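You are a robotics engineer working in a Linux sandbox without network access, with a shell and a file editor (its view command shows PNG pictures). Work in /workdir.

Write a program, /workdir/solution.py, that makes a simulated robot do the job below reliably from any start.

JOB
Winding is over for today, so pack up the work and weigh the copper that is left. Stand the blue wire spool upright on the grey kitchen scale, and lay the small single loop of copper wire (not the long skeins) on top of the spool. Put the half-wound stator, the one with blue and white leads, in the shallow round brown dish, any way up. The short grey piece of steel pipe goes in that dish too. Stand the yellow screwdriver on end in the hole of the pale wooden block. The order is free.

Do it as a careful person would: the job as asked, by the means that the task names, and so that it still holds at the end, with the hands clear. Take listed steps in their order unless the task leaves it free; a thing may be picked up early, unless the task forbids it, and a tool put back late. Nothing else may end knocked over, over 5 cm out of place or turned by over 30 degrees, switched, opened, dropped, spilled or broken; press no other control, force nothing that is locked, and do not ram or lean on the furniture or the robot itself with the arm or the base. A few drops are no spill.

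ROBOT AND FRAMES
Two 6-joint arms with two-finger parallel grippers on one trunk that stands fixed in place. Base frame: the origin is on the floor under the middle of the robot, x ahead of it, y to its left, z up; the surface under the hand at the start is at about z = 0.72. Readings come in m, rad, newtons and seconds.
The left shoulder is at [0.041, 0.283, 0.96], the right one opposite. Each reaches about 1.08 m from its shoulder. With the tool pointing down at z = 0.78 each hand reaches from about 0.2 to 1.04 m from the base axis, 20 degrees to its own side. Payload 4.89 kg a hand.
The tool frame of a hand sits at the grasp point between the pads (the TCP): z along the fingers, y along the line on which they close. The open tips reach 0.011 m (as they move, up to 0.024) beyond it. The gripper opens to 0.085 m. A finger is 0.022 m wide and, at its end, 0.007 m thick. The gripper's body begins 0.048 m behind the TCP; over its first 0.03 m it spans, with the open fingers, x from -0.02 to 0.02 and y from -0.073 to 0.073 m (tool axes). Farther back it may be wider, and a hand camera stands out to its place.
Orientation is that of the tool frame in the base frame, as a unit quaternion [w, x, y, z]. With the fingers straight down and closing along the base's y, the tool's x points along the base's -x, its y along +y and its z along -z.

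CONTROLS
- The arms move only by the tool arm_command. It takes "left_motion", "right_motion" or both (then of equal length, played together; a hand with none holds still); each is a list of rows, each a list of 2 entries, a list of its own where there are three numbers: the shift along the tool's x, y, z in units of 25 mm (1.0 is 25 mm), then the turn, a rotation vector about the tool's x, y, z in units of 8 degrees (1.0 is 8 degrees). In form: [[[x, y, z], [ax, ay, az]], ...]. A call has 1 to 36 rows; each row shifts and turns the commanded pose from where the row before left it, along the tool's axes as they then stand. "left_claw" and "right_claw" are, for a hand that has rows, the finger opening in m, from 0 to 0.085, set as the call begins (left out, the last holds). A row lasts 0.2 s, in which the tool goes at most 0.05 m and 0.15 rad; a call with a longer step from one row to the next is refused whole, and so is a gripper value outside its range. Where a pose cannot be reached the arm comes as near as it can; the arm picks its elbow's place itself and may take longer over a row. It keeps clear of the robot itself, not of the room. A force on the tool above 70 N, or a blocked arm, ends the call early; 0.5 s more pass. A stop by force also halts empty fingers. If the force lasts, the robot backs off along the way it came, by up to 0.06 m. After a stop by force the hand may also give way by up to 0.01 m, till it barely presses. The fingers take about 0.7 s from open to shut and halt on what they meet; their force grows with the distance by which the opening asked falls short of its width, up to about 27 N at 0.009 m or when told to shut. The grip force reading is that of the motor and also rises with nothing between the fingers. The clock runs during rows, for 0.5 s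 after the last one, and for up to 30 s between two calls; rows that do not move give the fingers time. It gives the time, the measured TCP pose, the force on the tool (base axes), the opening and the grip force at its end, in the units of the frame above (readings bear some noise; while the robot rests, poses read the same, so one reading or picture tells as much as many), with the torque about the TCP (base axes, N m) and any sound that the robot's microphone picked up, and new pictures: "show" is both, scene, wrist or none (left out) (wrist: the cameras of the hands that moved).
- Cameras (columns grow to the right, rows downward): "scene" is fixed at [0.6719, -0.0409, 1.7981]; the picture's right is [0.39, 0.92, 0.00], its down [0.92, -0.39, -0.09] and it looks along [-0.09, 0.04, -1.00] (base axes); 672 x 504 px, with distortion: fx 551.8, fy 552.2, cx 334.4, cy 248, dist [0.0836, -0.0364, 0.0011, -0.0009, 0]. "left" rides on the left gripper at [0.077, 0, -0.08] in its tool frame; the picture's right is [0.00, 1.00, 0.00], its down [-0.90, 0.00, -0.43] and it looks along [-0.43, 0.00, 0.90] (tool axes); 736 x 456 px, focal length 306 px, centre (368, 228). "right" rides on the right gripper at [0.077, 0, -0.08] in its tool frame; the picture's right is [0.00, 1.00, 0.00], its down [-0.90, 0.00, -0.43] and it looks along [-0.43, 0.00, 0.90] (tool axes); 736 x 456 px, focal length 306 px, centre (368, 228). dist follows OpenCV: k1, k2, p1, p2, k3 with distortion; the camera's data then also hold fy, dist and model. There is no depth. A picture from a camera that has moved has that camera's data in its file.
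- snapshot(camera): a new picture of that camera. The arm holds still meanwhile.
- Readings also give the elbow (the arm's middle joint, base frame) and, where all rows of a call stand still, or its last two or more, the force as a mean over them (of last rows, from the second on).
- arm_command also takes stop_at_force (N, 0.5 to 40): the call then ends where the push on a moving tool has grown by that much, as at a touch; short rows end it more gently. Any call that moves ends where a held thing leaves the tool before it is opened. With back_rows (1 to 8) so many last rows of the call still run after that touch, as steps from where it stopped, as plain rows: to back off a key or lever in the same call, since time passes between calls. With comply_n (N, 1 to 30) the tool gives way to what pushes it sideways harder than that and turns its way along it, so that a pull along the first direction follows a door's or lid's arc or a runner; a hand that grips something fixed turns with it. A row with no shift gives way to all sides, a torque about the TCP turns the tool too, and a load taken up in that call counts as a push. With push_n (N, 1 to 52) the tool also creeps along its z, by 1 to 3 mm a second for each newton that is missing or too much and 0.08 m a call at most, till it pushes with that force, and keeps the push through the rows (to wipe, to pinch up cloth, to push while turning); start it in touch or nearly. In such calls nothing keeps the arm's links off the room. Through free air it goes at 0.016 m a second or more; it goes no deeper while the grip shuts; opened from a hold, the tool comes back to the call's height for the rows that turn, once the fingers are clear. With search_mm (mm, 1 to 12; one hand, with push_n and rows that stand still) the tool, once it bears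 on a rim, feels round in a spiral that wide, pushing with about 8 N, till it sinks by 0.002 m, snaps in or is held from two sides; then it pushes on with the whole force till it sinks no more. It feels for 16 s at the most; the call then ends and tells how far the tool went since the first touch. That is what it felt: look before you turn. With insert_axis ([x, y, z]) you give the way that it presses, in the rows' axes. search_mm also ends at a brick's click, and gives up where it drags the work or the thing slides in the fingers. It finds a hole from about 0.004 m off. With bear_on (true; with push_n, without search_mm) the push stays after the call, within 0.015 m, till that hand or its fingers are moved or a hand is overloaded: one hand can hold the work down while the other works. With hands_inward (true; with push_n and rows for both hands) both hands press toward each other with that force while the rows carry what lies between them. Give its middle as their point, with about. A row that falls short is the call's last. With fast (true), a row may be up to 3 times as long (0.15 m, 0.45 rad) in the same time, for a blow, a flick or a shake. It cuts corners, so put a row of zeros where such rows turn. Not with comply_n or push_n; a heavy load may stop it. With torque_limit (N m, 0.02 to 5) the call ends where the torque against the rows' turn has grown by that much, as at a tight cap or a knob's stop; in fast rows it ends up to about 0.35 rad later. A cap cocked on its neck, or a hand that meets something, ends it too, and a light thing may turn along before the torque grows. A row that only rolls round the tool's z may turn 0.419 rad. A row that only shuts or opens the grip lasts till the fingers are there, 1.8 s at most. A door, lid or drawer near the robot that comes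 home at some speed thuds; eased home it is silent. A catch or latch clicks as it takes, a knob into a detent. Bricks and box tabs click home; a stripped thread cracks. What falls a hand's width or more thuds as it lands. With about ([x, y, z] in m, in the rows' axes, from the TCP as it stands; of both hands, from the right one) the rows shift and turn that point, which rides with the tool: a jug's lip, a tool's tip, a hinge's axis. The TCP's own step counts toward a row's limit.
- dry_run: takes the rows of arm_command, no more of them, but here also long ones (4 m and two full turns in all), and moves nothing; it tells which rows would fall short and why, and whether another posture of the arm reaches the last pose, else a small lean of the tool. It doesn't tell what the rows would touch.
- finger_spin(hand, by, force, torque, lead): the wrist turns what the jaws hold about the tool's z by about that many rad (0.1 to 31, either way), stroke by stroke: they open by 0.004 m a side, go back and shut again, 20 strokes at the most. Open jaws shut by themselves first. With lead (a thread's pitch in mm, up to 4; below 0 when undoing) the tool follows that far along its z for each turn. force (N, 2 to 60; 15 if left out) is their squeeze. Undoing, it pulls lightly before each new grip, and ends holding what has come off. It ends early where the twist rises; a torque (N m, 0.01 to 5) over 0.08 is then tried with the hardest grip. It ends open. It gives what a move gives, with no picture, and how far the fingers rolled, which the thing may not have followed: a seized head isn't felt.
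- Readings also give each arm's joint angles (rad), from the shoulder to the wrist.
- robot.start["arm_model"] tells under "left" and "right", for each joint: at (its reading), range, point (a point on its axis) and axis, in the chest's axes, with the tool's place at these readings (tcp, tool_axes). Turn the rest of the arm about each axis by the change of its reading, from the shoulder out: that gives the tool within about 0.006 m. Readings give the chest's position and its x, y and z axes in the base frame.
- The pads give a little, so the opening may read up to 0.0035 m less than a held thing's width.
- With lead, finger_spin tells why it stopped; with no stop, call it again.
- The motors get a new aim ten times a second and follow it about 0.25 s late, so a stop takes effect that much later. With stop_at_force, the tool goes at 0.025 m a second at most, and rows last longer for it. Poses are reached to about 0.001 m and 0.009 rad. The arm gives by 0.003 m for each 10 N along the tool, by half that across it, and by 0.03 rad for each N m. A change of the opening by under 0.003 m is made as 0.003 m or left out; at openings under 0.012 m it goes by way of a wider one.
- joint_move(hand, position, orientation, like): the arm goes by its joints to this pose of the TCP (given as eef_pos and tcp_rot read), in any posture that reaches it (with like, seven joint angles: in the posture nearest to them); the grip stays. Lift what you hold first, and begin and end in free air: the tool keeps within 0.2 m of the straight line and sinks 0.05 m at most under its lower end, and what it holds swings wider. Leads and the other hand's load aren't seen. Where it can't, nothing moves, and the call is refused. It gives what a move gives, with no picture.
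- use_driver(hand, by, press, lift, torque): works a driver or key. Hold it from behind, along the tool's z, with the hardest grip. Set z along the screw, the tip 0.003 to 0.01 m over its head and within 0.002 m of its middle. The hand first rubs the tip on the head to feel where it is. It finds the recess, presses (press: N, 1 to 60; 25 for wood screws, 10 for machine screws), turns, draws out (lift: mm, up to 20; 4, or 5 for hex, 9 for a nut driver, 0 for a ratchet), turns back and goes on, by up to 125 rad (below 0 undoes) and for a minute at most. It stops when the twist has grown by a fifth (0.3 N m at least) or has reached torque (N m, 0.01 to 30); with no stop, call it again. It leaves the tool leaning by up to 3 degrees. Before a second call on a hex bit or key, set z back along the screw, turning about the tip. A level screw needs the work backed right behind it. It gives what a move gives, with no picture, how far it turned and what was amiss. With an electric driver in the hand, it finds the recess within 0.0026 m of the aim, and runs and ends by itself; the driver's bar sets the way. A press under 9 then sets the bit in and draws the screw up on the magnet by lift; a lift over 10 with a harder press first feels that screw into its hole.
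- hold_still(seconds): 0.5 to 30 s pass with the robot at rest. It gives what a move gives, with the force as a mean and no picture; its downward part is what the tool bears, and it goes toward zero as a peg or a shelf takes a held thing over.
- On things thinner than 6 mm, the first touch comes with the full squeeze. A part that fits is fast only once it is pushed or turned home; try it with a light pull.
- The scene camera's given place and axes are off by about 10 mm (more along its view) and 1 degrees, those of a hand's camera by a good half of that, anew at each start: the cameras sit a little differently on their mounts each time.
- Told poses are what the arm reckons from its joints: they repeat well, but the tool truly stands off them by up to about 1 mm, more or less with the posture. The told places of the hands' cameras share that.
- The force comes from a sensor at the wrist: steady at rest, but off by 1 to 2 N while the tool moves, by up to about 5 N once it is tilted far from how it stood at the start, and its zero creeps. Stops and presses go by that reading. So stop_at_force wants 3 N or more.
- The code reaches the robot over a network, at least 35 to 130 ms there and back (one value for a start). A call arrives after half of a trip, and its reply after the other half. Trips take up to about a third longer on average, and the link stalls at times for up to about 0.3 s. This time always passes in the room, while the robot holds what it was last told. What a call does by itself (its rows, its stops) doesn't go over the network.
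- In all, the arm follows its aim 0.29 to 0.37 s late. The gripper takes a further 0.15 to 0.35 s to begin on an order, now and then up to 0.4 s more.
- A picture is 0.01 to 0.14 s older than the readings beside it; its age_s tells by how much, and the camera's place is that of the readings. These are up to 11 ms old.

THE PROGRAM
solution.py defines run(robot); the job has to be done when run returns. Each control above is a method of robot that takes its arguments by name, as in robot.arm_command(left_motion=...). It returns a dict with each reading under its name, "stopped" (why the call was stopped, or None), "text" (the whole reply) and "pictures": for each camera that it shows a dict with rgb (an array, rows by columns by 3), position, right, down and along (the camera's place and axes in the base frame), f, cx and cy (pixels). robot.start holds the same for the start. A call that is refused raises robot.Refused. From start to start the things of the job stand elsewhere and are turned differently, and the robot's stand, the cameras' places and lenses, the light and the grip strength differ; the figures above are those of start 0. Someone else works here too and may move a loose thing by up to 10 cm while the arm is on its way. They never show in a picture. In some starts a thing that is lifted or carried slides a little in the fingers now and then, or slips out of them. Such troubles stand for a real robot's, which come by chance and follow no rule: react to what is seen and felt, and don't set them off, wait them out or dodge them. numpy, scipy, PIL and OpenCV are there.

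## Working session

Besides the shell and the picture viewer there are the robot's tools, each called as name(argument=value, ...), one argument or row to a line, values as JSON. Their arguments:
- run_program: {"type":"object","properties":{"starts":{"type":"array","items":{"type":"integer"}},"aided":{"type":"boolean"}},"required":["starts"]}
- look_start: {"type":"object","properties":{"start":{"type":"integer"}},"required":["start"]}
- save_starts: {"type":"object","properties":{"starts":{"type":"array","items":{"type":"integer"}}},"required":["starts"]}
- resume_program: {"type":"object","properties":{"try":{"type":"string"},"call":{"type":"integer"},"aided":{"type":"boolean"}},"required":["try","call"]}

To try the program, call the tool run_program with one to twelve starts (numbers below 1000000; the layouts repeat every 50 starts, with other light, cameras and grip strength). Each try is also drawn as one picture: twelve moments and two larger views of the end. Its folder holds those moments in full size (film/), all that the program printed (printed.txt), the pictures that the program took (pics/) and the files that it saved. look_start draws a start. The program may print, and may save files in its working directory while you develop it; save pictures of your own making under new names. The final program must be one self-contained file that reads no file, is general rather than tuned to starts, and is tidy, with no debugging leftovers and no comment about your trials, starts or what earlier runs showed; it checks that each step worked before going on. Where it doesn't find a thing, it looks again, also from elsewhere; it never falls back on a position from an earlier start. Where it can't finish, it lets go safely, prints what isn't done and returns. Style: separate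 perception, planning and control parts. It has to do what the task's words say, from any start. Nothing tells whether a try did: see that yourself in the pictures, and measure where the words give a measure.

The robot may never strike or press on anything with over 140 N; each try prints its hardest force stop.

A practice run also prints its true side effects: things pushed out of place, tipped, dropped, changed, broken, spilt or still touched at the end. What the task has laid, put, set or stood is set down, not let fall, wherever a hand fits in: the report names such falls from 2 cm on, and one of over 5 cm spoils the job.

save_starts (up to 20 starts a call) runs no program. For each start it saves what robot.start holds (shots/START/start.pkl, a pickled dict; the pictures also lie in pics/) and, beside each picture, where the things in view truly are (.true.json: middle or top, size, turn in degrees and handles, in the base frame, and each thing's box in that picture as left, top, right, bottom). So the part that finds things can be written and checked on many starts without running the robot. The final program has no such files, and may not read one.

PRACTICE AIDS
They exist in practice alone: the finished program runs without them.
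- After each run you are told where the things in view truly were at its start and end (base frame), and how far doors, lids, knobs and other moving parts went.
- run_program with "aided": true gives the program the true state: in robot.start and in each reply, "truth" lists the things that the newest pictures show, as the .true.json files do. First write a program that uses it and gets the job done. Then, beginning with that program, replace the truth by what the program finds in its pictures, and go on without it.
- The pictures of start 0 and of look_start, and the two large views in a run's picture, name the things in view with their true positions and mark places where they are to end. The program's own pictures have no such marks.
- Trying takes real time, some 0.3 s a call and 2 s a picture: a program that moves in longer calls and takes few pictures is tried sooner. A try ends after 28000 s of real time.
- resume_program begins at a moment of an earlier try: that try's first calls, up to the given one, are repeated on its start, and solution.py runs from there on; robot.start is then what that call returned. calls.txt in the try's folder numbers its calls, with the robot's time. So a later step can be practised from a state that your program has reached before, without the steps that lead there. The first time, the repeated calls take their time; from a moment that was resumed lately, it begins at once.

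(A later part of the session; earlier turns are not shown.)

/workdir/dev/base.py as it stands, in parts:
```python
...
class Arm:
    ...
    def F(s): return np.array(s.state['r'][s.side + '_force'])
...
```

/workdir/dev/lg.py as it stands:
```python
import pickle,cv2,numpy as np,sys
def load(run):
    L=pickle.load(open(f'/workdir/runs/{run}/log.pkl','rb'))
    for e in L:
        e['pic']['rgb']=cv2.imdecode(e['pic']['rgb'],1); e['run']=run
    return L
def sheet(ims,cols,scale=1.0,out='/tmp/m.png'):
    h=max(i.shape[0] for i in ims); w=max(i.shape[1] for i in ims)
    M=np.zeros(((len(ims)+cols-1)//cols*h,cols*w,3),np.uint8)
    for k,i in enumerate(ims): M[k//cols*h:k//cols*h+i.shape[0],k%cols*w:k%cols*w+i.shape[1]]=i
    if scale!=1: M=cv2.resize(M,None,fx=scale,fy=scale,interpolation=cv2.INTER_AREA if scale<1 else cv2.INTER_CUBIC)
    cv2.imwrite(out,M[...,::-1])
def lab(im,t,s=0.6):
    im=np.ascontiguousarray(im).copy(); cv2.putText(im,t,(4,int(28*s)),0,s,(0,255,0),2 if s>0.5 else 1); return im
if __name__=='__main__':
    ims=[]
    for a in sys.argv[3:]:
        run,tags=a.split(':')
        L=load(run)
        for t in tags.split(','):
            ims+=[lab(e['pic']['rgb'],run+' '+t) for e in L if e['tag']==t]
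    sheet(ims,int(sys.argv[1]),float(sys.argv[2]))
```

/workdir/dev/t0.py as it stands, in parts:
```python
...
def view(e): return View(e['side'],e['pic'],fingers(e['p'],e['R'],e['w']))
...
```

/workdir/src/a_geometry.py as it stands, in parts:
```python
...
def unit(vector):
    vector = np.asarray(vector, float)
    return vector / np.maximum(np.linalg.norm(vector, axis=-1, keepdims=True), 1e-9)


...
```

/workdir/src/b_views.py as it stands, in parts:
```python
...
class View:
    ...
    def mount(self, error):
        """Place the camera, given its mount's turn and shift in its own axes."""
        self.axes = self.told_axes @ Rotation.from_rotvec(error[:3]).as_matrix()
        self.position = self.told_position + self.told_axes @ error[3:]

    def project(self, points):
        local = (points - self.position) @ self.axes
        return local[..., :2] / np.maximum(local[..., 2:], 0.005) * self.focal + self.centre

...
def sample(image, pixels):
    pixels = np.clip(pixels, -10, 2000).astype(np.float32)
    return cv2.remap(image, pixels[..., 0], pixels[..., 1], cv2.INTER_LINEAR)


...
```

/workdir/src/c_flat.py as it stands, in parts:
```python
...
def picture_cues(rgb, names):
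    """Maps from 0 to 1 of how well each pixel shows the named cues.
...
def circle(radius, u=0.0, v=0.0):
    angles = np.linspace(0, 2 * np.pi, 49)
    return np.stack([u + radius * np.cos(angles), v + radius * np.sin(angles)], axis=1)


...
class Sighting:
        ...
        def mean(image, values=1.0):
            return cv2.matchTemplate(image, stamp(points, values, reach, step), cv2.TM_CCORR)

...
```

```bash
cd /workdir; cat src/c_flat.py; cat dev/t0.py dev/t2.py
```

```text
# ---------------------------------------------------------------- picture cues

# Ranges of log(red/green), log(green/blue) and log(brightness).
TINTS = {
    "spool blue": ((-0.8, -0.22), (-0.5, -0.12), (2.5, 6.0)),
    "lead blue": ((-1.2, -0.12), (-1.6, -0.45), (2.5, 6.0)),
    "dish brown": ((0.24, 0.6), (0.03, 0.32), (2.5, 5.2)),
    "pale wood": ((0.14, 0.38), (0.2, 0.6), (4.0, 6.0)),
    "light grey": ((-0.08, 0.1), (-0.12, 0.1), (4.5, 6.0)),
    "steel": ((-0.08, 0.22), (-0.12, 0.22), (3.5, 4.8)),
    "copper": ((0.42, 1.3), (-0.05, 0.6), (2.5, 6.0)),
    "amber": ((0.08, 0.6), (0.75, 4.0), (3.5, 6.0)),
    "black": ((-0.12, 0.2), (-0.15, 0.25), (0.0, 4.2)),
}
UNSEEN = 0.3


def picture_cues(rgb, names):
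    """Maps from 0 to 1 of how well each pixel shows the named cues.

    The cue "edge" is two maps, the cosine and sine of twice the edge's angle,
    so that it reads alike whichever side of an edge is the brighter.
    """
    log = np.log(rgb.astype(np.float32) + 8)
    tones = (log[..., 0] - log[..., 1], log[..., 1] - log[..., 2], log.mean(axis=-1))
    by_row, by_column = (cv2.Sobel(log, cv2.CV_32F, dx, dy, scale=0.125) for dx, dy in ((0, 1), (1, 0)))
    rr, cc, rc = ((a * b).mean(axis=-1) for a, b in ((by_row, by_row), (by_column, by_column), (by_row, by_column)))
    maps = {}
    for name in names:
        if name == "edge":
            maps[name] = np.dstack([rr - cc, 2 * rc]) / (rr + cc + 0.04 ** 2)[..., None]
        elif name == "smooth":
            maps[name] = 0.06 ** 2 / (rr + cc + 0.06 ** 2)
        else:
            outside = sum((np.maximum(np.maximum(low - tone, tone - high), 0) / slack) ** 2
                          for tone, (low, high), slack in zip(tones, TINTS[name], (0.06, 0.08, 0.25)))
            maps[name] = np.exp(-outside)
    return maps


def fused_cues(views, grid, step, names):
    """The cues on a level grid, averaged over the views; near and steep views count most."""
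    totals, weights = dict.fromkeys(names, 0.0), np.zeros(grid.shape[:2], np.float32)
    for view in views:
        offsets = view.position - grid
        distance = np.linalg.norm(offsets, axis=-1)
        pixels = view.project(grid)
        seen = cv2.erode(sample(view.clear(), pixels), np.ones((3, 3), np.uint8))
        weight = (seen * (np.maximum(offsets[..., 2], 0) / distance) ** 6 / distance ** 2).astype(np.float32)
        blur = max(0.6, 0.45 * step * view.focal / max(view.position[2] - grid[0, 0, 2], 0.05))
        maps = picture_cues(sample(cv2.GaussianBlur(view.rgb, (0, 0), blur), pixels), names)
        for name in names:
            totals[name] = totals[name] + maps[name] * (weight[..., None] if name == "edge" else weight)
        weights += weight
    unseen = 0.02 / (weights + 0.02)
    share = 1 / (weights + 0.02)
    return {name: total * (share[..., None] if name == "edge" else share) for name, total in totals.items()}, unseen


# ---------------------------------------------------------------- shapes seen from above

@dataclass
class Part:
    """Points of a shape that should show a cue, or lack it. Edges also have their normals' angles."""
    cue: str
    points: np.ndarray
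    normals: np.ndarray = None
    weight: float = 1.0
    lacking: bool = False


@dataclass
class Shape:
    """How a thing looks in the level plane that lies `rise` above its support."""
    rise: float
    period: float
    parts: list

    @property
    def radius(self):
        return max(np.linalg.norm(part.points, axis=1).max() for part in self.parts)


def edges(*paths, **options):
    """Edges along paths whose corners are given in millimetres."""
    points, normals = [], []
    for path in paths:
        for start, end in itertools.pairwise(np.asarray(path, float) / 1000):
            count = int(np.ceil(np.linalg.norm(end - start) / 0.001))
            points += [start + (end - start) * (k + 0.5) / count for k in range(count)]
            normals += [np.radians(bearing(end - start) + 90)] * count
    return Part("edge", np.array(points), np.array(normals), **options)


def area(cue, *paths, **options):
    """The points that lie inside an odd number of these closed paths."""
    reach = int(max(np.abs(path).max() for path in paths)) + 1
    mask = np.zeros((2 * reach + 1,) * 2, np.uint8)
    cv2.fillPoly(mask, [np.round(np.asarray(path)[:, ::-1] + reach).astype(np.int32) for path in paths], 1)
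    return Part(cue, (np.argwhere(mask) - reach) / 1000, **options)


def circle(radius, u=0.0, v=0.0):
    angles = np.linspace(0, 2 * np.pi, 49)
    return np.stack([u + radius * np.cos(angles), v + radius * np.sin(angles)], axis=1)


def mirrored(*half):
    """The closed path that is symmetric about the shape's axis."""
    half = np.array(half, float)
    return np.vstack([half, half[::-1] * [1, -1], half[:1]])


def box(start, end, half_width):
    return mirrored((start, half_width), (end, half_width))


def sides(*path):
    return np.array(path, float), np.array(path, float) * [1, -1]


def loop(grown):
    """The egg-shaped middle line of the wire loop, grown outward by some millimetres."""
    path = mirrored((-36, 4), (-31, 14.5), (-23, 20), (-14, 22), (3, 20), (22, 14.5), (32, 8.5), (36, 3))
    return path + grown * unit(path - np.clip(path, [-14, 0], [24, 0]))


SHAPES = {
    "spool": Shape(0.088, 0, [
        edges(circle(62)), edges(circle(15.3), circle(31)),
        area("spool blue", circle(29), circle(17)), area("spool blue", circle(61), circle(33))]),
    "scale": Shape(0.0165, 360, [
        edges(*sides((-90, 85), (90, 85))), edges(box(-109, -109, 65), box(109, 109, 65)),
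        edges(box(-97, -73, 30), circle(9, -85, -56), weight=0.4),
        area("light grey", box(-65, 100, 78)), area("smooth", box(-65, 80, 78))]),
    "dish": Shape(0.0385, 0, [
        edges(circle(101)), edges(circle(88)), area("dish brown", circle(99), circle(89))]),
    "block": Shape(0.0435, 90, [
        edges(box(-55, 55, 55)), edges(circle(10)),
        area("pale wood", box(-52, 52, 52), circle(13)), area("smooth", box(-50, 50, 50), circle(14))]),
    "loop": Shape(0.002, 360, [
        edges(loop(4.5)), edges(loop(-4.5)),
        area("copper", loop(3), loop(-3)), area("copper", loop(-8), lacking=True, weight=0.5)]),
    "pipe": Shape(0.008, 360, [
        edges(((-20, 8.5), (-10, 8.5), (-9, 7.7), (20, 7.7)), weight=0.7),
        edges(((-20, -8.5), (-10, -8.5), (-9, -7.7), (20, -7.7)), weight=0.7),
        edges(box(21, 21, 6), weight=0.5), edges(box(-20, -20, 6), box(-10, -10, 6), weight=0.5),
        area("steel", box(-18, 18, 5)), edges(*(box(u, u, 4) for u in range(-5, 17, 3)), lacking=True),
        edges(*sides((25, 7.7), (35, 7.7)), *sides((-25, 7.7), (-35, 7.7)), lacking=True, weight=0.5)]),
    "screwdriver": Shape(0.009, 360, [
        edges(*sides((-94, 9.5), (-81, 10), (-80, 10.5), (-51, 10.5), (-50, 9.5), (-13, 8.5), (2, 4), (54, 3.5))),
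        edges(box(-97, -97, 5), box(-81, -81, 8), box(-50, -50, 8), weight=0.7),
        area("black", box(-78, -53, 8)), area("amber", box(-94, -84, 7), box(-47, -8, 7)),
        area("amber", box(0, 52, 2), weight=0.4)]),
}


@dataclass
class Sighting:
    """Where a thing is: a point of it, its heading or axis, and how well it matched."""
    point: np.ndarray
    yaw: float
    score: float
    axis: np.ndarray = None


def stamp(points, values, reach, step):
    """A kernel that takes the mean over the points of a map times the values."""
    kernel = np.zeros((2 * reach + 1,) * 2, np.float32)
    cells = points / step + reach
    corner, rest = np.floor(cells).astype(int), cells % 1
    for di, dj in itertools.product((0, 1), repeat=2):
        shares = np.abs(1 - di - rest[:, 0]) * np.abs(1 - dj - rest[:, 1])
        np.add.at(kernel, (corner[:, 0] + di, corner[:, 1] + dj), shares * values / len(points))
    return kernel


def shape_scores(shape, yaw, maps, unseen, reach, step):
    """The weighted geometric mean of the parts' matches, for every place on the maps."""
    total = 0.0
    for part in shape.parts:
        points = part.points @ turn(UP, yaw)[:2, :2].T

        def mean(image, values=1.0):
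            return cv2.matchTemplate(image, stamp(points, values, reach, step), cv2.TM_CCORR)

        if part.cue == "edge":
            twice = 2 * (part.normals + np.radians(yaw))
            match = mean(maps["edge"][..., 0], np.cos(twice)) + mean(maps["edge"][..., 1], np.sin(twice))
        else:
            match = mean(maps[part.cue])
        match = 1 - match if part.lacking else match + UNSEEN * mean(unseen)
        total = total + part.weight * np.log(np.clip(match, 0.03, 1))
    return np.exp(total / sum(part.weight for part in shape.parts))


def match_shape(shape, views, centre, half, height, step, yaws, count=1):
    """The best places of a shape in a level square, best first."""
    reach = int(shape.radius / step) + 2
    grid = level_grid(centre, half + reach * step, height, step)
    maps, unseen = fused_cues(views, grid, step, {part.cue for part in shape.parts})
    scores = np.array([shape_scores(shape, yaw, maps, unseen, reach, step) for yaw in yaws])
    best, places = scores.max(axis=0), grid[reach:-reach, reach:-reach]
    sightings = []
    for _ in range(count):
        cell = np.unravel_index(best.argmax(), best.shape)
        sightings.append(Sighting(places[cell], float(yaws[scores[(slice(None), *cell)].argmax()]), float(best[cell])))
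        best = np.where(np.linalg.norm(places - places[cell], axis=-1) < 0.02, 0, best)
    return sightings


def find_shape(shape, views, centre, half, support, count=4):
    """Search coarsely over all turns, then fit the best places finely."""
    height = support + shape.rise
    coarse = float(np.clip(shape.radius / 35, 0.0015, 0.003))
    yaw_step = min(np.degrees(2.5 * coarse / shape.radius), 10)
    yaws = np.arange(0, shape.period, yaw_step) if shape.period else [0]
    sightings = []
    for rough in match_shape(shape, views, centre, half, height, coarse, yaws, count):
        near = rough.yaw + yaw_step * np.linspace(-1, 1, 9) if shape.period else [0]
        sightings += match_shape(shape, views, rough.point, 3 * coarse, height, coarse / 2, near)
    return sorted(sightings, key=lambda sighting: -sighting.score)

import sys,time; sys.path.insert(0,'dev')
from lg import *
exec(''.join(open('src/'+f).read() for f in ['a_geometry.py','b_views.py']))
np.set_printoptions(precision=2,suppress=True,linewidth=200)
def fingers(p,R,w):
    out=[]
    for s in (-1,1):
        pad=[(x,s*(w/2+y),z) for x in (-.012,.012) for y in (-.001,.013) for z in (-.02,0.025-0.014*(w/.085)**2)]
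        link=[(x,s*y,z) for x in (-.02,.02) for y,z in ((w/2,-.02),(w/2+.022,-.012),(w/2+.04,-.04),(0.0,-.06),(.075,-.06))]
        out+=[p+np.array(b)@R.T for b in (pad,link)]
    return out
def view(e): return View(e['side'],e['pic'],fingers(e['p'],e['R'],e['w']))
if __name__=='__main__':
  cal={}
  for r in ['006_start1','006_start4','006_start5','006_start17']:
    L=load(r); t=time.time(); V=[view(e) for e in L if e['tag'].startswith('survey')]
    m,z=calibrate(V); cal[r]=(m,z); print(r,m['left']*1e3,m['right']*1e3,round(z,4),round(time.time()-t,1))
  pickle.dump(cal,open('/tmp/cal.pkl','wb'))
  ims=[]
  for e in L:
    if e['tag'] in ('survey2','pipe_lift','sp_pre','co_lift','st_pre'):
        v=view(e); v.mount(m[v.side]); k=v.clear(); im=e['pic']['rgb'].copy(); im[...,1]=np.where(k<.5,np.minimum(255,im[...,1].astype(int)+70),im[...,1]); ims.append(im[200:])
  sheet(ims,2,0.9)
exec(open('dev/t0.py').read().split("if __name__")[0]); exec(open('src/c_flat.py').read())
cal=pickle.load(open('/tmp/cal.pkl','rb'))
NAME={'spool':'blue wire spool','scale':'kitchen scale','dish':'ceiling fan cover','block':'pale winding stand','loop':'small copper coil','pipe':'pipe drift','screwdriver':'taped screwdriver'}
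for k in sys.argv[1:] or NAME:
  for r in cal:
    L=load(r); m,z=cal[r]; E=[e for e in L if e['tag'].startswith('survey')]; V=[view(e) for e in E]
    for v in V: v.mount(m[v.side])
    t=time.time(); S=find_shape(SHAPES[k],V,[0.62,0],0.45,z); tr=E[-1]['truth'][NAME[k]]
    print(k,r[9:],'%.1fs'%(time.time()-t),tr.get('yaw'),' | '.join('%.2f %s %.0f'%(s.score,((s.point-tr['centre'])[:2]*1e3).round(1),s.yaw) for s in S[:3]))
```

```bash
cd /workdir; cat dev/base.py dev/h.py dev/h2.py dev/e4.py dev/lg.py dev/e16.py
```

```text
import numpy as np, cv2, pickle, time, os
from scipy.spatial.transform import Rotation as Rot

def quat_to_mat(q):
    return Rot.from_quat([q[1], q[2], q[3], q[0]]).as_matrix()
def mat_to_quat(R):
    x, y, z, w = Rot.from_matrix(R).as_quat()
    return [float(w), float(x), float(y), float(z)]
DOWN = np.diag([-1.0, 1.0, -1.0])
def rot(axis, deg):
    a = np.asarray(axis, float)
    return Rot.from_rotvec(a / np.linalg.norm(a) * np.radians(deg)).as_matrix()
def down(yaw=0, pitch=0):
    # pitch>0 : fingers lean outward (ahead)
    return rot([0,0,1], yaw) @ rot([0,1,0], -pitch) @ DOWN

class Arm:
    def __init__(s, robot, side, state):
        s.robot, s.side, s.state = robot, side, state
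    @property
    def p(s): return np.array(s.state['r'][s.side + '_eef_pos'])
    @property
    def R(s): return quat_to_mat(s.state['r'][s.side + '_tcp_rot'])
    @property
    def F(s): return np.array(s.state['r'][s.side + '_force'])
    @property
    def w(s): return s.state['r'][s.side + '_width']
    def rows(s, p, R, step=0.04, turn=0.12, p0=None, R0=None):
        p0 = s.p if p0 is None else p0; R0 = s.R if R0 is None else R0
        rv = Rot.from_matrix(R0.T @ R).as_rotvec()
        n = max(1, int(np.ceil(max(np.linalg.norm(p - p0) / step, np.linalg.norm(rv) / turn))))
        out = []
        for k in range(n):
            Rk = R0 @ Rot.from_rotvec(rv * k / n).as_matrix()
            out.append([(Rk.T @ (p - p0) / n / 0.025).tolist(), (rv / n / np.radians(8)).tolist()])
        return out
    def cmd(s, rows, claw=None, **kw):
        a = {s.side + '_motion': rows}
        if claw is not None: a[s.side + '_claw'] = float(claw)
        r = s.robot.arm_command(**a, **kw)
        s.state['r'] = r
        return r
    def move(s, p, R=None, claw=None, step=0.04, turn=0.12, **kw):
        p = np.asarray(p, float); R = s.R if R is None else R
        rows = s.rows(p, R, step, turn)
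        while rows:
            r = s.cmd(rows[:36], claw, **kw); rows = rows[36:]
            if r['stopped']: print('  stopped:', r['stopped']); break
        return r
    def grip(s, w, n=5, **kw):
        return s.cmd([[[0,0,0],[0,0,0]]] * n, w, **kw)
    def snap(s, name=None):
        r = s.robot.snapshot(camera=s.side)
        pic = r['pictures'][s.side]
        if name: pickle.dump({'pic': pic, 'p': s.p, 'R': s.R, 'truth': r.get('truth')}, open(name + '.pkl', 'wb'))
        return r
    def look(s, target, dist, R, name=None):
        cam = np.array([0.077, 0, -0.08]); al = np.array([-0.4305, 0, 0.9026])
        p = np.asarray(target) - R @ (cam + al * dist)
        r = s.move(p, R)
        print(name, 'aim', p.round(4), 'got', s.p, 'rot err', np.degrees(np.linalg.norm(Rot.from_matrix(s.R.T @ R).as_rotvec())).round(2))
        return s.snap(name)
np.set_printoptions(precision=4, suppress=True)
def frame(z, y):
    z = np.asarray(z, float); z = z / np.linalg.norm(z)
    y = np.asarray(y, float); y = y - z * (y @ z); y /= np.linalg.norm(y)
    return np.stack([np.cross(y, z), y, z], 1)
def rep(a, tag):
    r = a.state['r']
    print(tag, a.side, 'p', a.p, 'w', a.w, 'gf', r[a.side + '_finger_force'], 'F', a.F, 'T', r[a.side + '_ft_torque'], (r['stopped'] or '')[:60], [l for l in r['text'].split('\n') if ':' not in l or 'sound' in l])
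def truth(robot, *names):
    r = robot.snapshot(camera='scene')
    for t in r['truth']:
        if t['name'] in names: print('   TRUE', t)
    return {t['name']: t for t in r['truth']}
Z = np.array([0, 0, 1.0])
LOG = []
KEY = ['blue wire spool', 'small copper coil', 'half-wound stator', 'pipe drift', 'taped screwdriver', 'ceiling fan cover', 'kitchen scale', 'pale winding stand', 'pliers', 'lined stator']
class W: pass
def note(r, tag):
    for t in r.get('truth') or []:
        n = t['name']
        if n in KEY and n in W.T and n != W.held:
            d = np.array(t['centre']) - W.T[n]['centre']
            if np.linalg.norm(d) > 0.006 and n != 'small copper coil': print('MOVED', n, d, W.T[n].get('yaw'), t.get('yaw'), t.get('tilt'), 'at', tag, W.st['r']['clock'])
        W.T[n] = t
def snap(a, tag):
    r = a.robot.snapshot(camera=a.side); note(r, tag)
    pic = dict(r['pictures'][a.side]); pic['rgb'] = cv2.imencode('.png', pic['rgb'])[1]
    LOG.append(dict(tag=tag, side=a.side, pic=pic, p=a.p, R=a.R, w=a.w, truth=dict(W.T), seen=[t['name'] for t in r['truth']]))
def look(a, target, dist, R, tag, claw=None):
    cam = np.array([0.077, 0, -0.08]); al = np.array([-np.sin(0.32), 0, np.cos(0.32)])
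    p = np.asarray(target) - R @ (cam + al * dist)
    rows = a.rows(p, R) + [[[0,0,0],[0,0,0]]] * 2
    r = a.cmd(rows, claw)
    if r['stopped'] or np.linalg.norm(a.p - p) > 0.005: print(tag, 'short', a.p - p, r['stopped'])
    snap(a, tag)
def C(n): return np.array(W.T[n].get('centre', W.T[n].get('top')))
def mv(a, *x, **k):
    p = np.asarray(x[0], float); R = a.R if len(x) < 2 else x[1]
    claw = k.pop('claw', None); rows = a.rows(p, R, k.pop('step', 0.04), k.pop('turn', 0.12))
    while rows:
        r = a.cmd(rows[:36], claw, **k); rows = rows[36:]
        if r['stopped']:
            if 'as much as was asked' not in r['stopped']: print('STOP', W.held, r['stopped'], a.p, a.w, r['text'].split('\n')[-1])
            break
def run(robot):
    try: job(robot)
    finally: pickle.dump(LOG, open('log.pkl', 'wb'))
LOG = []
KEY = ['blue wire spool', 'small copper coil', 'half-wound stator', 'pipe drift', 'taped screwdriver', 'ceiling fan cover', 'kitchen scale', 'pale winding stand', 'pliers', 'lined stator']
class W: pass
def note(r, tag):
    for t in r.get('truth') or []:
        n = t['name']
        if n in KEY and n in W.T and n != W.held:
            d = np.array(t['centre']) - W.T[n]['centre']
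            if np.linalg.norm(d) > 0.006: print('MOVED', n, d, W.T[n].get('yaw'), t.get('yaw'), t.get('tilt'), 'at', tag, W.st['r']['clock'])
        W.T[n] = t
def snap(a, tag):
    r = a.robot.snapshot(camera=a.side); note(r, tag)
    pic = dict(r['pictures'][a.side]); pic['rgb'] = cv2.imencode('.png', pic['rgb'])[1]
    LOG.append(dict(tag=tag, side=a.side, pic=pic, p=a.p, R=a.R, w=a.w, truth=dict(W.T), seen=[t['name'] for t in r['truth']]))
def look(a, target, dist, R, tag, claw=None):
    cam = np.array([0.077, 0, -0.08]); al = np.array([-np.sin(0.32), 0, np.cos(0.32)])
    p = np.asarray(target) - R @ (cam + al * dist)
    rows = a.rows(p, R) + [[[0,0,0],[0,0,0]]] * 2
    r = a.cmd(rows, claw)
    if r['stopped'] or np.linalg.norm(a.p - p) > 0.005: print(tag, 'short', a.p - p, r['stopped'])
    snap(a, tag)
def C(n): return np.array(W.T[n].get('centre', W.T[n].get('top')))
def mv(a, *x, **k):
    p = np.asarray(x[0], float); R = a.R if len(x) < 2 else x[1]
    claw = k.pop('claw', None); rows = a.rows(p, R, k.pop('step', 0.04), k.pop('turn', 0.12))
    while rows:
        r = a.cmd(rows[:36], claw, **k); rows = rows[36:]
        if r['stopped']:
            if 'as much as was asked' not in r['stopped']: print('STOP', W.held, r['stopped'], a.p, a.w, r['text'].split('\n')[-1])
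            break
def job(robot):
    st = {'r': robot.start}; W.st = st; W.held = None; W.T = {}; note(robot.start, 'start')
    L, Rr = Arm(robot, 'left', st), Arm(robot, 'right', st)
    park = lambda a: (mv(a, np.r_[a.p[:2], max(a.p[2], 0.95)]), mv(a, [0.45, 0.47 if a is L else -0.47, 1.02], down(), claw=0.085))
    park(L)
    for a, s in ((Rr, -1), (L, 1)):
        for k, (tx, ty, d, yaw, pit) in enumerate([(0.40, 0.12, 0.38, 0, -15), (0.62, 0.12, 0.36, 50, 0), (0.74, 0.08, 0.34, 0, 25), (0.74, 0.08, 0.36, -60, 10), (0.82, 0.12, 0.34, 0, -10)]):
            look(a, [tx, ty * s, 0.72], d, down(yaw * s, pit), 'survey%d' % k)
        park(a)
    def hold(a, n, tag):
        snap(a, tag); print(tag, 'w', a.w, 'F', a.F, 'rel', (a.R.T @ (C(n) - a.p)).round(3), W.T[n].get('tilt'))
    # pipe
    n = 'pipe drift'
    look(Rr, C(n), 0.22, down(0, 10), 'pipe_a'); look(Rr, C(n), 0.2, down(0, -15), 'pipe_b')
    for k in range(2):
        c = C(n); g = np.array([c[0], c[1], 0.749]); mv(Rr, g + Z * 0.04, down((W.T[n]['yaw'] + 90) % 180 - 90), claw=0.026); snap(Rr, 'pipe_pre')
        if np.linalg.norm(C(n) - c) < 0.004: break
    mv(Rr, g, step=0.004, stop_at_force=4); snap(Rr, 'pipe_at'); Rr.grip(0.0); W.held = n
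    mv(Rr, Rr.p + Z * 0.06, step=0.02); hold(Rr, n, 'pipe_lift')
    d = C('ceiling fan cover'); mv(Rr, [d[0] + 0.08, d[1], 0.84], down(0), step=0.03); hold(Rr, n, 'pipe_over')
    d = C('ceiling fan cover'); mv(Rr, [d[0] + 0.06, d[1], 0.80], down(0))
    mv(Rr, [d[0] + 0.06, d[1], 0.74], step=0.004, stop_at_force=4); print('pipe down', Rr.p[2])
    Rr.grip(0.028); mv(Rr, Rr.p + Z * 0.1, step=0.02); snap(Rr, 'pipe_done'); W.held = None
    # screwdriver
    n = 'taped screwdriver'
    look(Rr, C(n), 0.24, down(0, 10), 'sd_a', 0.085); look(Rr, C(n), 0.22, down(0, -15), 'sd_b')
    for k in range(2):
        t = W.T[n]; c = C(n); a = rot(Z, t['yaw']) @ [1, 0, 0]; R = down(t['yaw'], 0); gp = c - a * 0.04
        mv(Rr, gp + Z * 0.09, R, claw=0.04); snap(Rr, 'sd_pre')
        if np.linalg.norm(C(n) - c) < 0.004: break
    mv(Rr, gp + Z * 0.035); mv(Rr, np.r_[gp[:2], 0.747], step=0.004, stop_at_force=4); snap(Rr, 'sd_at'); Rr.grip(0.0); W.held = n
    tip = R.T @ (c + a * 0.097 - Z * 0.002 - Rr.p)
    mv(Rr, Rr.p + Z * 0.1, step=0.02); hold(Rr, n, 'sd_lift')
    b = C('pale winding stand'); R2 = frame([-1, 0, 0], [0, 1, 0]); p2 = np.r_[b[:2], 0.79] - R2 @ tip
    mv(Rr, [0.6, -0.2, 0.97], R2); mv(Rr, p2); hold(Rr, n, 'sd_over')
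    look(L, [b[0], b[1], 0.79], 0.33, down(-90, 25), 'sd_obs')
    b = C('pale winding stand'); p2 = np.r_[b[:2], 0.79] - R2 @ tip; mv(Rr, p2)
    mv(Rr, p2 - Z * 0.08, step=0.004, stop_at_force=4); print('sd tip at', (Rr.p + R2 @ tip)[2])
    Rr.grip(0.06, 6); mv(Rr, Rr.p + [0.1, 0, 0.03], step=0.02); snap(L, 'sd_done'); W.held = None
    mv(Rr, [0.6, -0.3, 1.0], down()); park(Rr)
    # stator
    n = 'half-wound stator'
    look(L, C(n), 0.25, down(0, -10), 'st_a'); look(L, C(n), 0.24, down(-60, 20), 'st_b'); look(L, C(n), 0.24, down(20, 25), 'st_c')
    for k in range(2):
        c = C(n); Y = rot(Z, W.T[n]['yaw'] + 91); ax = Y @ [0.283, 0.29, 0.914]; y = Y @ [-0.93, 0.36, 0]; y = y - ax * (y @ ax); y /= np.linalg.norm(y)
        z = -Z + y * y[2]; R = frame(z, y); g = c + ax * 0.04 - R[:, 2] * 0.008
        mv(L, g - R[:, 2] * 0.08, R, claw=0.05); snap(L, 'st_pre')
        if np.linalg.norm(C(n) - c) < 0.004: break
    mv(L, g, step=0.01, stop_at_force=8); snap(L, 'st_at'); L.grip(0.0, 6); W.held = n
    mv(L, L.p + Z * 0.06, step=0.01); hold(L, n, 'st_lift')
    d = C('ceiling fan cover'); off = L.p - c + ax * 0.035
    mv(L, np.r_[d[:2] + off[:2], L.p[2]], step=0.025); hold(L, n, 'st_over')
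    d = C('ceiling fan cover'); mv(L, np.r_[d[:2] + off[:2], L.p[2]], step=0.025)
    mv(L, L.p - Z * 0.07, step=0.004, stop_at_force=6); print('st down', L.p[2] - g[2], L.F)
    mv(L, L.p - Z * 0.003); L.grip(0.05, 6); mv(L, L.p + Z * 0.1, step=0.02); snap(L, 'st_done'); W.held = None
    print(W.T[n]['centre'] - d, W.T[n]['tilt'])
    # spool
    n = 'blue wire spool'
    look(L, C(n), 0.27, down(0, 15), 'sp_a', 0.085); look(L, C(n), 0.25, down(0, -5), 'sp_b')
    for k in range(2):
        c = C(n); g = c + [0, 0.0365, 0.044]; mv(L, g + Z * 0.06, down(), claw=0.066); snap(L, 'sp_pre')
        if np.linalg.norm(C(n) - c) < 0.004: break
    mv(L, g, step=0.01, stop_at_force=8); snap(L, 'sp_at'); L.grip(0.0, 6); W.held = n
    mv(L, L.p + Z * 0.04, step=0.01); hold(L, n, 'sp_lift')
    pan = C('kitchen scale pan'); mv(L, np.r_[pan[:2] + [0, 0.0365], L.p[2]], step=0.025); hold(L, n, 'sp_over')
    pan = C('kitchen scale pan'); mv(L, np.r_[pan[:2] + [0, 0.0365], L.p[2]], step=0.025)
    mv(L, L.p - Z * 0.04, step=0.004, stop_at_force=5); mv(L, L.p - Z * 0.005); L.grip(0.066, 6)
    mv(L, L.p + Z * 0.01); L.grip(None, 3); print('sp released', L.F)
    if L.F[2] < -3: return
    mv(L, L.p + Z * 0.1, step=0.02); snap(L, 'sp_done'); W.held = None
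    # coil
    n = 'small copper coil'
    look(L, C(n), 0.22, down(0, 10), 'co_a', 0.085); look(L, C(n), 0.2, down(0, -15), 'co_b')
    for k in range(2):
        c = C(n); q = np.array(W.T[n]['corners']); e = q[0] + q[1] - q[2] - q[3]; yaw = (np.degrees(np.arctan2(e[1], e[0])) + 90) % 180 - 90
        g = np.r_[c[:2], 0.7445]; mv(L, g + Z * 0.04, down(yaw), claw=0.066); snap(L, 'co_pre')
        if np.linalg.norm(C(n) - c) < 0.004: break
    mv(L, g, step=0.004, stop_at_force=4); L.grip(0.04, 6); W.held = n
    mv(L, L.p + Z * 0.13, step=0.02); hold(L, n, 'co_lift')
    s = C('blue wire spool'); mv(L, np.r_[s[:2], L.p[2]], step=0.025); hold(L, n, 'co_over')
    s = C('blue wire spool'); mv(L, np.r_[s[:2], L.p[2]], step=0.025)
    mv(L, L.p - Z * 0.04, step=0.004, stop_at_force=4); mv(L, L.p + Z * 0.002); L.grip(0.066); mv(L, L.p + Z * 0.1, step=0.02); snap(L, 'co_done')
    park(L)
def run(robot):
    try: job(robot)
    finally: pickle.dump(LOG, open('log.pkl', 'wb'))
import pickle,cv2,numpy as np,sys
def load(run):
    L=pickle.load(open(f'/workdir/runs/{run}/log.pkl','rb'))
    for e in L:
        e['pic']['rgb']=cv2.imdecode(e['pic']['rgb'],1); e['run']=run
    return L
def sheet(ims,cols,scale=1.0,out='/tmp/m.png'):
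    h=max(i.shape[0] for i in ims); w=max(i.shape[1] for i in ims)
    M=np.zeros(((len(ims)+cols-1)//cols*h,cols*w,3),np.uint8)
    for k,i in enumerate(ims): M[k//cols*h:k//cols*h+i.shape[0],k%cols*w:k%cols*w+i.shape[1]]=i
    if scale!=1: M=cv2.resize(M,None,fx=scale,fy=scale,interpolation=cv2.INTER_AREA if scale<1 else cv2.INTER_CUBIC)
    cv2.imwrite(out,M[...,::-1])
def lab(im,t,s=0.6):
    im=np.ascontiguousarray(im).copy(); cv2.putText(im,t,(4,int(28*s)),0,s,(0,255,0),2 if s>0.5 else 1); return im
if __name__=='__main__':
    ims=[]
    for a in sys.argv[3:]:
        run,tags=a.split(':')
        L=load(run)
        for t in tags.split(','):
            ims+=[lab(e['pic']['rgb'],run+' '+t) for e in L if e['tag']==t]
    sheet(ims,int(sys.argv[1]),float(sys.argv[2]))
def job(robot):
    st = {'r': robot.start}; W.st = st; W.held = None; W.T = {}; note(robot.start, 'start')
    A = Arm(robot, 'left', st)
    def f(tag):
        A.grip(None, 2); F = A.F - F0 + [0, 0, 6.2]
        print(tag, '%.1f,%.1f,%.1f w%.0f' % (*F, A.w * 1e3), end='; '); return F
    n = 'blue wire spool'; W.held = n
    c = C(n); g = c + [0, 0.0365, 0.044]
    mv(A, g + Z * 0.06, down(), claw=0.066)
    mv(A, g, step=0.01, stop_at_force=8); A.grip(None, 3); F0 = A.F; A.grip(0.0, 6); p0 = A.p
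    for dz in (0.003, 0.001, 0.001, 0.002):
        mv(A, A.p + Z * dz); st['r'] = robot.hold_still(seconds=5); f('%.1f' % ((A.p - p0)[2] * 1e3))
    for k in range(9):
        mv(A, A.p + Z * 0.004, step=0.004); A.grip(None, 2)
    f('%.0f' % ((A.p - p0)[2] * 1e3))
    mv(A, A.p + [-0.02, 0.015, 0]); f('probe')
```

View /workdir/start0/pics/000_scene.png

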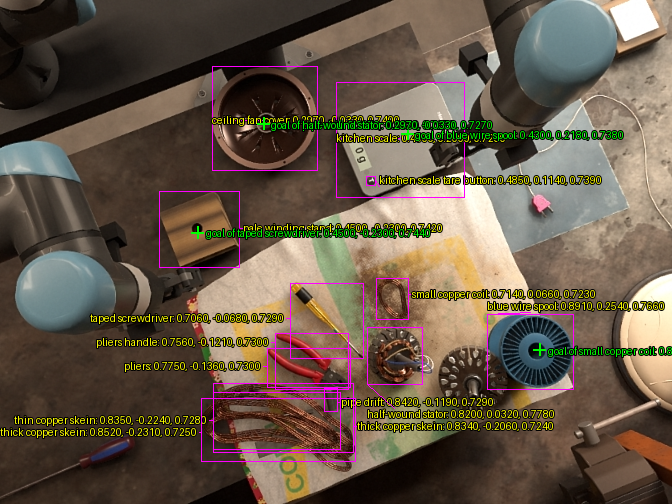

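```bash
cd /workdir; python3 dev/t0.py; python3 dev/lg.py 3 0.8 006_start1:st_a,st_b,st_c,st_pre,st_lift,st_done 006_start17:st_a,st_over,st_done
```

```text
006_start1 [ 6.82 13.85 -5.75 -0.26 -1.98 -7.98] [ 1.93 -0.46  5.08  0.05 -1.5   1.97] 0.7199 2.4
006_start4 [-3.58 -3.15 -9.18 -1.4   3.35 -5.02] [ 5.07 -2.75 -2.21  4.03 -0.1   9.93] 0.7214 2.3
006_start5 [  1.19   0.09 -13.26  -5.11  -2.27 -11.83] [-4.5  13.48 -1.28 -8.34  2.1  -8.85] 0.7213 2.6
006_start17 [-0.35  2.96 -9.75  0.61 -1.18  2.97] [-0.34  0.34  0.68  1.34  0.68 -2.61] 0.7224 2.2
```

View /tmp/m.png

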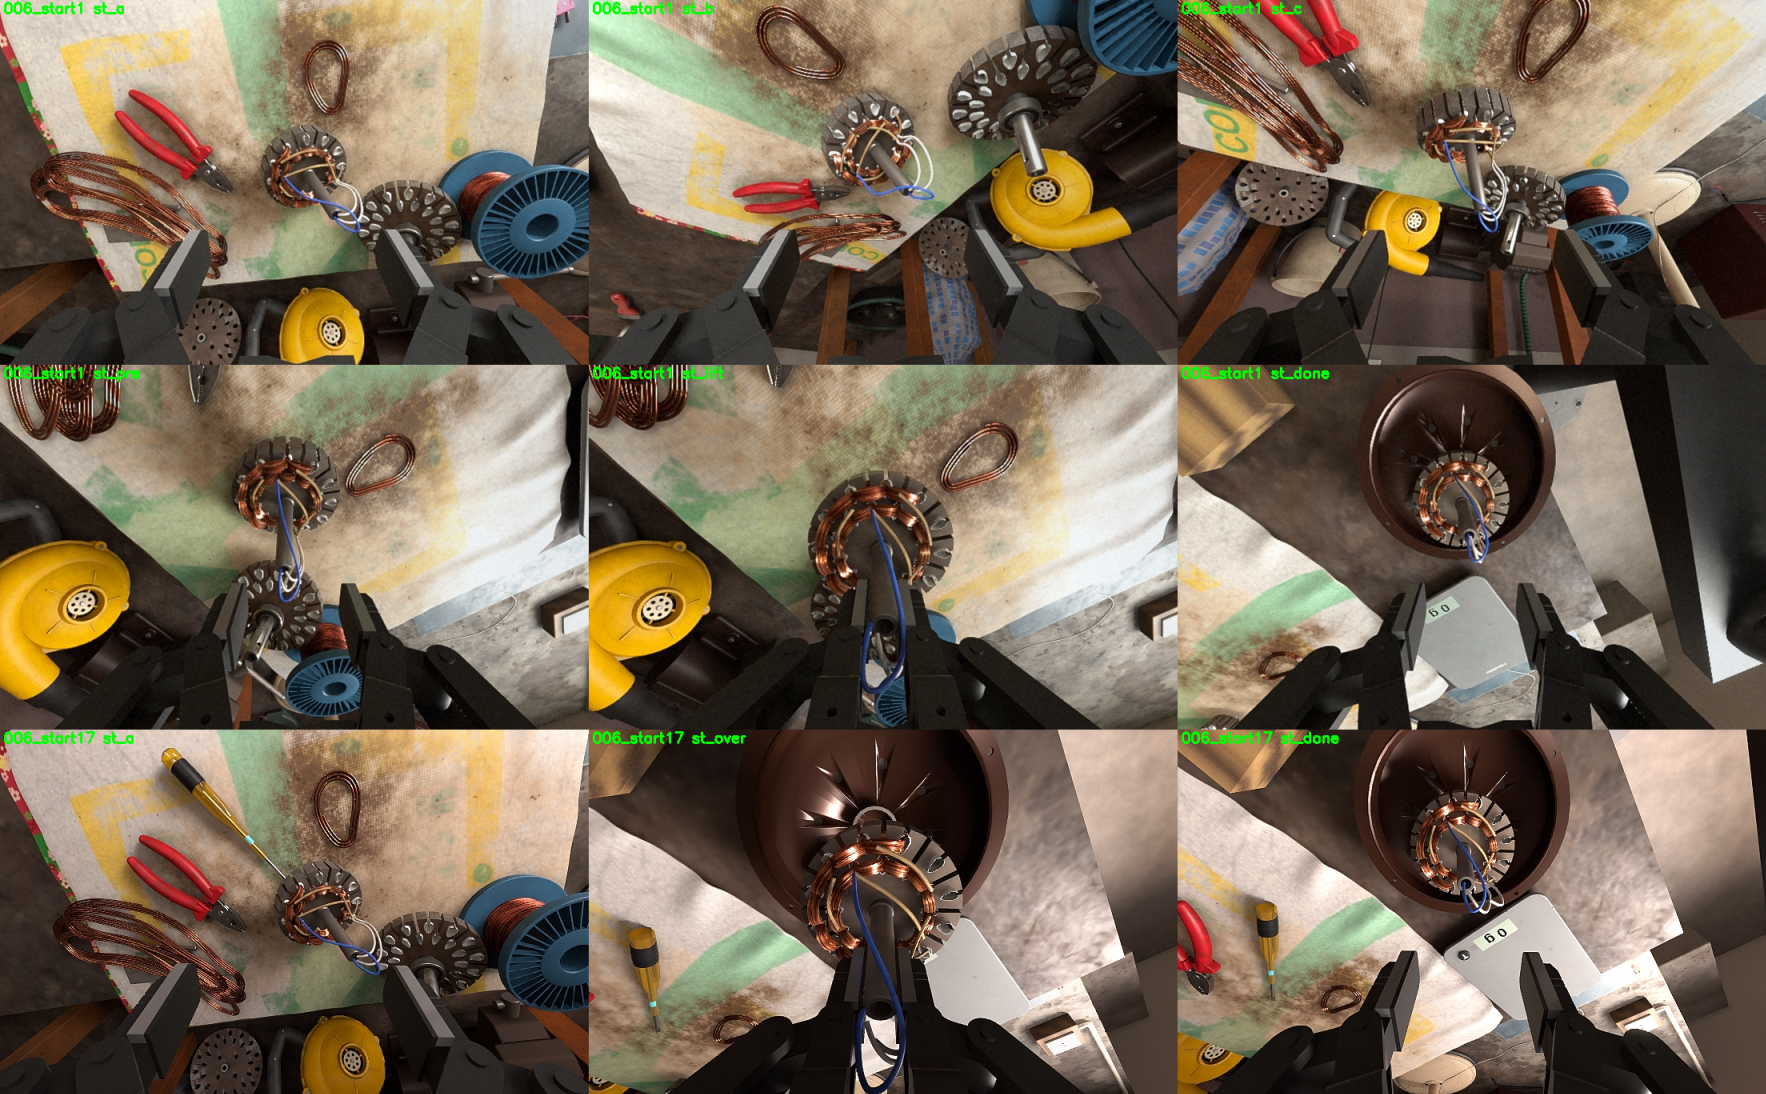

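```bash
cd /workdir; cat > dev/t3.py <<'EOF'
exec(open('dev/t0.py').read().split("if __name__")[0]); exec(open('src/c_flat.py').read())
cal=pickle.load(open('/tmp/cal.pkl','rb'))
for r in cal:
    L=load(r)
    for e in L:
        if e['tag'] in ('st_a','st_lift','st_done'): print(r,e['tag'],e['truth']['half-wound stator'])
EOF
python3 dev/t3.py | cut -c1-420; python3 -c "
import json;d=json.load(open('shots/0/pics/'+[f for f in __import__('os').listdir('shots/0/pics') if 'scene.true' in f][0]));print([ (t['name']) for t in (d if isinstance(d,list) else d.get('things',d))])"
```

```text
006_start1 st_a {'name': 'half-wound stator', 'centre': [0.87, 0.082, 0.778], 'size': [0.102, 0.102, 0.12], 'yaw': -91.0, 'tilt': 24, 'foot_top_z': [0.693, 0.862]}
006_start1 st_lift {'name': 'half-wound stator', 'centre': [0.877, 0.093, 0.834], 'size': [0.102, 0.102, 0.12], 'yaw': -96.0, 'tilt': 7, 'foot_top_z': [0.766, 0.901]}
006_start1 st_done {'name': 'half-wound stator', 'centre': [0.359, 0.036, 0.784], 'size': [0.102, 0.102, 0.12], 'yaw': -94.0, 'tilt': 0, 'foot_top_z': [0.724, 0.844]}
006_start4 st_a {'name': 'half-wound stator', 'centre': [0.82, 0.082, 0.778], 'size': [0.102, 0.102, 0.12], 'yaw': -91.0, 'tilt': 24, 'foot_top_z': [0.693, 0.862]}
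006_start4 st_lift {'name': 'half-wound stator', 'centre': [0.824, 0.09, 0.834], 'size': [0.102, 0.102, 0.12], 'yaw': -99.0, 'tilt': 10, 'foot_top_z': [0.765, 0.904]}
006_start4 st_done {'name': 'half-wound stator', 'centre': [0.408, 0.017, 0.782], 'size': [0.102, 0.102, 0.12], 'yaw': -116.0, 'tilt': 22, 'foot_top_z': [0.707, 0.857]}
006_start5 st_a {'name': 'half-wound stator', 'centre': [0.87, -0.018, 0.778], 'size': [0.102, 0.102, 0.12], 'yaw': -91.0, 'tilt': 24, 'foot_top_z': [0.693, 0.862]}
006_start5 st_lift {'name': 'half-wound stator', 'centre': [0.875, -0.009, 0.798], 'size': [0.102, 0.102, 0.12], 'yaw': -90.0, 'tilt': 2, 'foot_top_z': [0.735, 0.861]}
006_start5 st_done {'name': 'half-wound stator', 'centre': [0.355, -0.034, 0.778], 'size': [0.102, 0.102, 0.12], 'yaw': -35.0, 'tilt': 22, 'foot_top_z': [0.696, 0.859]}
006_start17 st_a {'name': 'half-wound stator', 'centre': [0.87, 0.032, 0.778], 'size': [0.102, 0.102, 0.12], 'yaw': -91.0, 'tilt': 24, 'foot_top_z': [0.693, 0.862]}
006_start17 st_lift {'name': 'half-wound stator', 'centre': [0.877, 0.041, 0.834], 'size': [0.102, 0.102, 0.12], 'yaw': -84.0, 'tilt': 7, 'foot_top_z': [0.766, 0.901]}
006_start17 st_done {'name': 'half-wound stator', 'centre': [0.433, -0.015, 0.784], 'size': [0.102, 0.102, 0.12], 'yaw': -86.0, 'tilt': 0, 'foot_top_z': [0.724, 0.844]}
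['pipe drift', 'ceiling fan cover', 'blue wire spool', 'kitchen scale pan', 'small copper coil', 'half-wound stator', 'taped screwdriver', 'pale winding stand bore', 'pale winding stand', 'kitchen scale tare button', 'pliers handle', 'pliers', 'kitchen scale', 'thin copper skein', 'thick copper skein', 'thick copper skein']
```

```bash
cd /workdir; cat > dev/t3.py <<'EOF'
exec(open('dev/t0.py').read().split("if __name__")[0]); exec(open('src/c_flat.py').read())
cal=pickle.load(open('/tmp/cal.pkl','rb'))
ax=unit([0.283,0.29,0.914]); u=np.array([-.36,-.93,0]); u=unit(u-ax*(u@ax)); F=np.stack([u,np.cross(ax,u),ax],1)
g=np.mgrid[-60:61,-60:61,-10:90].transpose(1,2,3,0)/1000.
tot=0;totw=0;n=0
for r in cal:
    L=load(r); m,z=cal[r]
    for e in L:
        if e['tag'] in ('st_a','st_b','st_c','st_pre'):
            v=view(e); v.mount(m[v.side]); c=np.array(e['truth']['half-wound stator']['centre'])
            P=c+g@F.T; px=v.project(P).reshape(121,-1,2)
            b=picture_cues(v.rgb,['lead blue'])['lead blue']; b=cv2.GaussianBlur(b,(0,0),1.0)
            tot=tot+np.log(sample(b,px).reshape(g.shape[:3])+.1); n+=1
            lg=np.log(v.rgb.astype(np.float32)+8).mean(-1); rg=lg-cv2.morphologyEx(lg,cv2.MORPH_OPEN,np.ones((9,9),np.uint8))
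            w=np.clip(rg,0,.8)*(lg>4.9)
            totw=totw+np.log(sample(cv2.GaussianBlur(w,(0,0),1),px).reshape(g.shape[:3])+.08)
B=np.exp(tot/n); Wt=np.exp(totw/n); print(B.max(),Wt.max())
np.save('/tmp/B.npy',B)
ims=[]
for a in (1,0,2):
    im=np.dstack([Wt.max(a)/Wt.max(),Wt.max(a)/Wt.max(),B.max(a)/B.max()])**2
    im=(im.transpose(1,0,2)[::-1]*255).astype(np.uint8); im=cv2.resize(im,None,fx=5,fy=5,interpolation=cv2.INTER_NEAREST).copy()
    for k in range(0,121,10): cv2.line(im,(k*5+2,0),(k*5+2,2000),(0,90,0),1); cv2.putText(im,str(k-60),(k*5+3,12),0,.35,(0,255,0))
    H=im.shape[0]//5
    for k in range(0,H,10): y=(H-1-k)*5+2; cv2.line(im,(0,y),(2000,y),(0,90,0),1); cv2.putText(im,str(k-(10 if a<2 else 60)),(0,y),0,.35,(0,255,0))
    ims.append(im)
sheet(ims,3)
EOF
python3 dev/t3.py
```

```text
0.82683897 0.59398985
```

View /tmp/m.png

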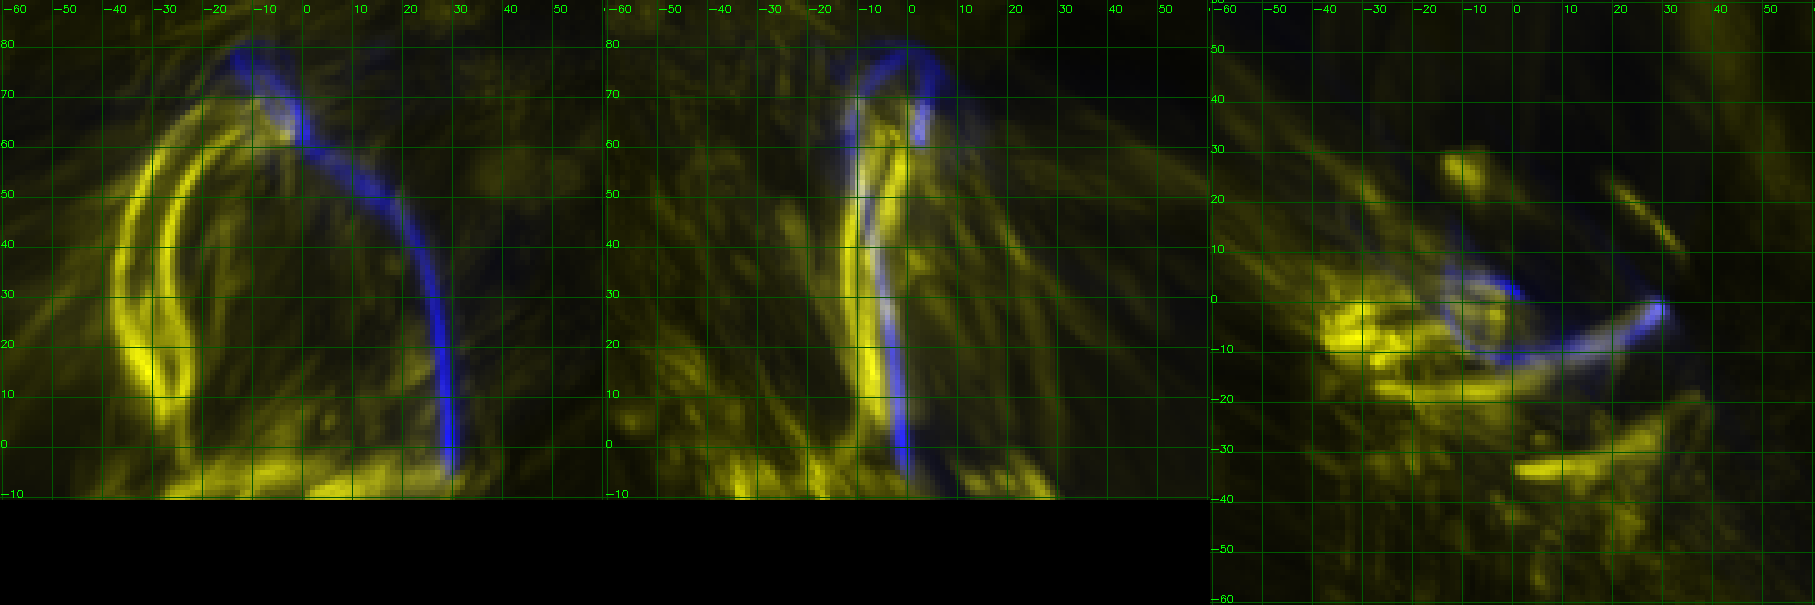

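```bash
cd /workdir
cat > dev/t4.py <<'EOF'
exec(open('dev/t0.py').read().split("if __name__")[0]); exec(open('src/c_flat.py').read())
cal=pickle.load(open('/tmp/cal.pkl','rb'))
ax=unit([0.283,0.29,0.914]); u=np.array([-.36,-.93,0]); u=unit(u-ax*(u@ax)); F=np.stack([u,np.cross(ax,u),ax],1)
ims=[]
r='006_start17'; L=load(r); m,z=cal[r]
for e in L:
    if e['tag'] in ('st_a','st_b','st_c','st_pre'):
        v=view(e); v.mount(m[v.side]); c=np.array(e['truth']['half-wound stator']['centre'])
        o=v.project(c+ax*.01).astype(int)-[85,85]; K=4
        im=cv2.resize(v.rgb[max(o[1],0):o[1]+170,o[0]:o[0]+170],None,fx=K,fy=K,interpolation=cv2.INTER_CUBIC); o[1]=max(o[1],0)
        for zz,R,col in ((-20,51,(0,255,0)),(-41,51,(0,255,255)),(-12,28,(255,255,0)),(60,7,(255,0,255)),(-20,7,(255,0,255))):
            P=c+np.c_[circle(R),np.full(49,zz)]/1000@F.T
            for q in (v.project(P)-o+.5)*K: cv2.circle(im,tuple(q.astype(int)),1,col,-1)
        ims.append(im)
for e in L:
    if e['tag'] in ('sd_obs','sd_done'): ims.append(cv2.resize(e['pic']['rgb'][:340,200:540],None,fx=2,fy=2,interpolation=cv2.INTER_CUBIC))
sheet(ims,3,0.9)
EOF
python3 dev/t4.py
```

```text
(no output)
```

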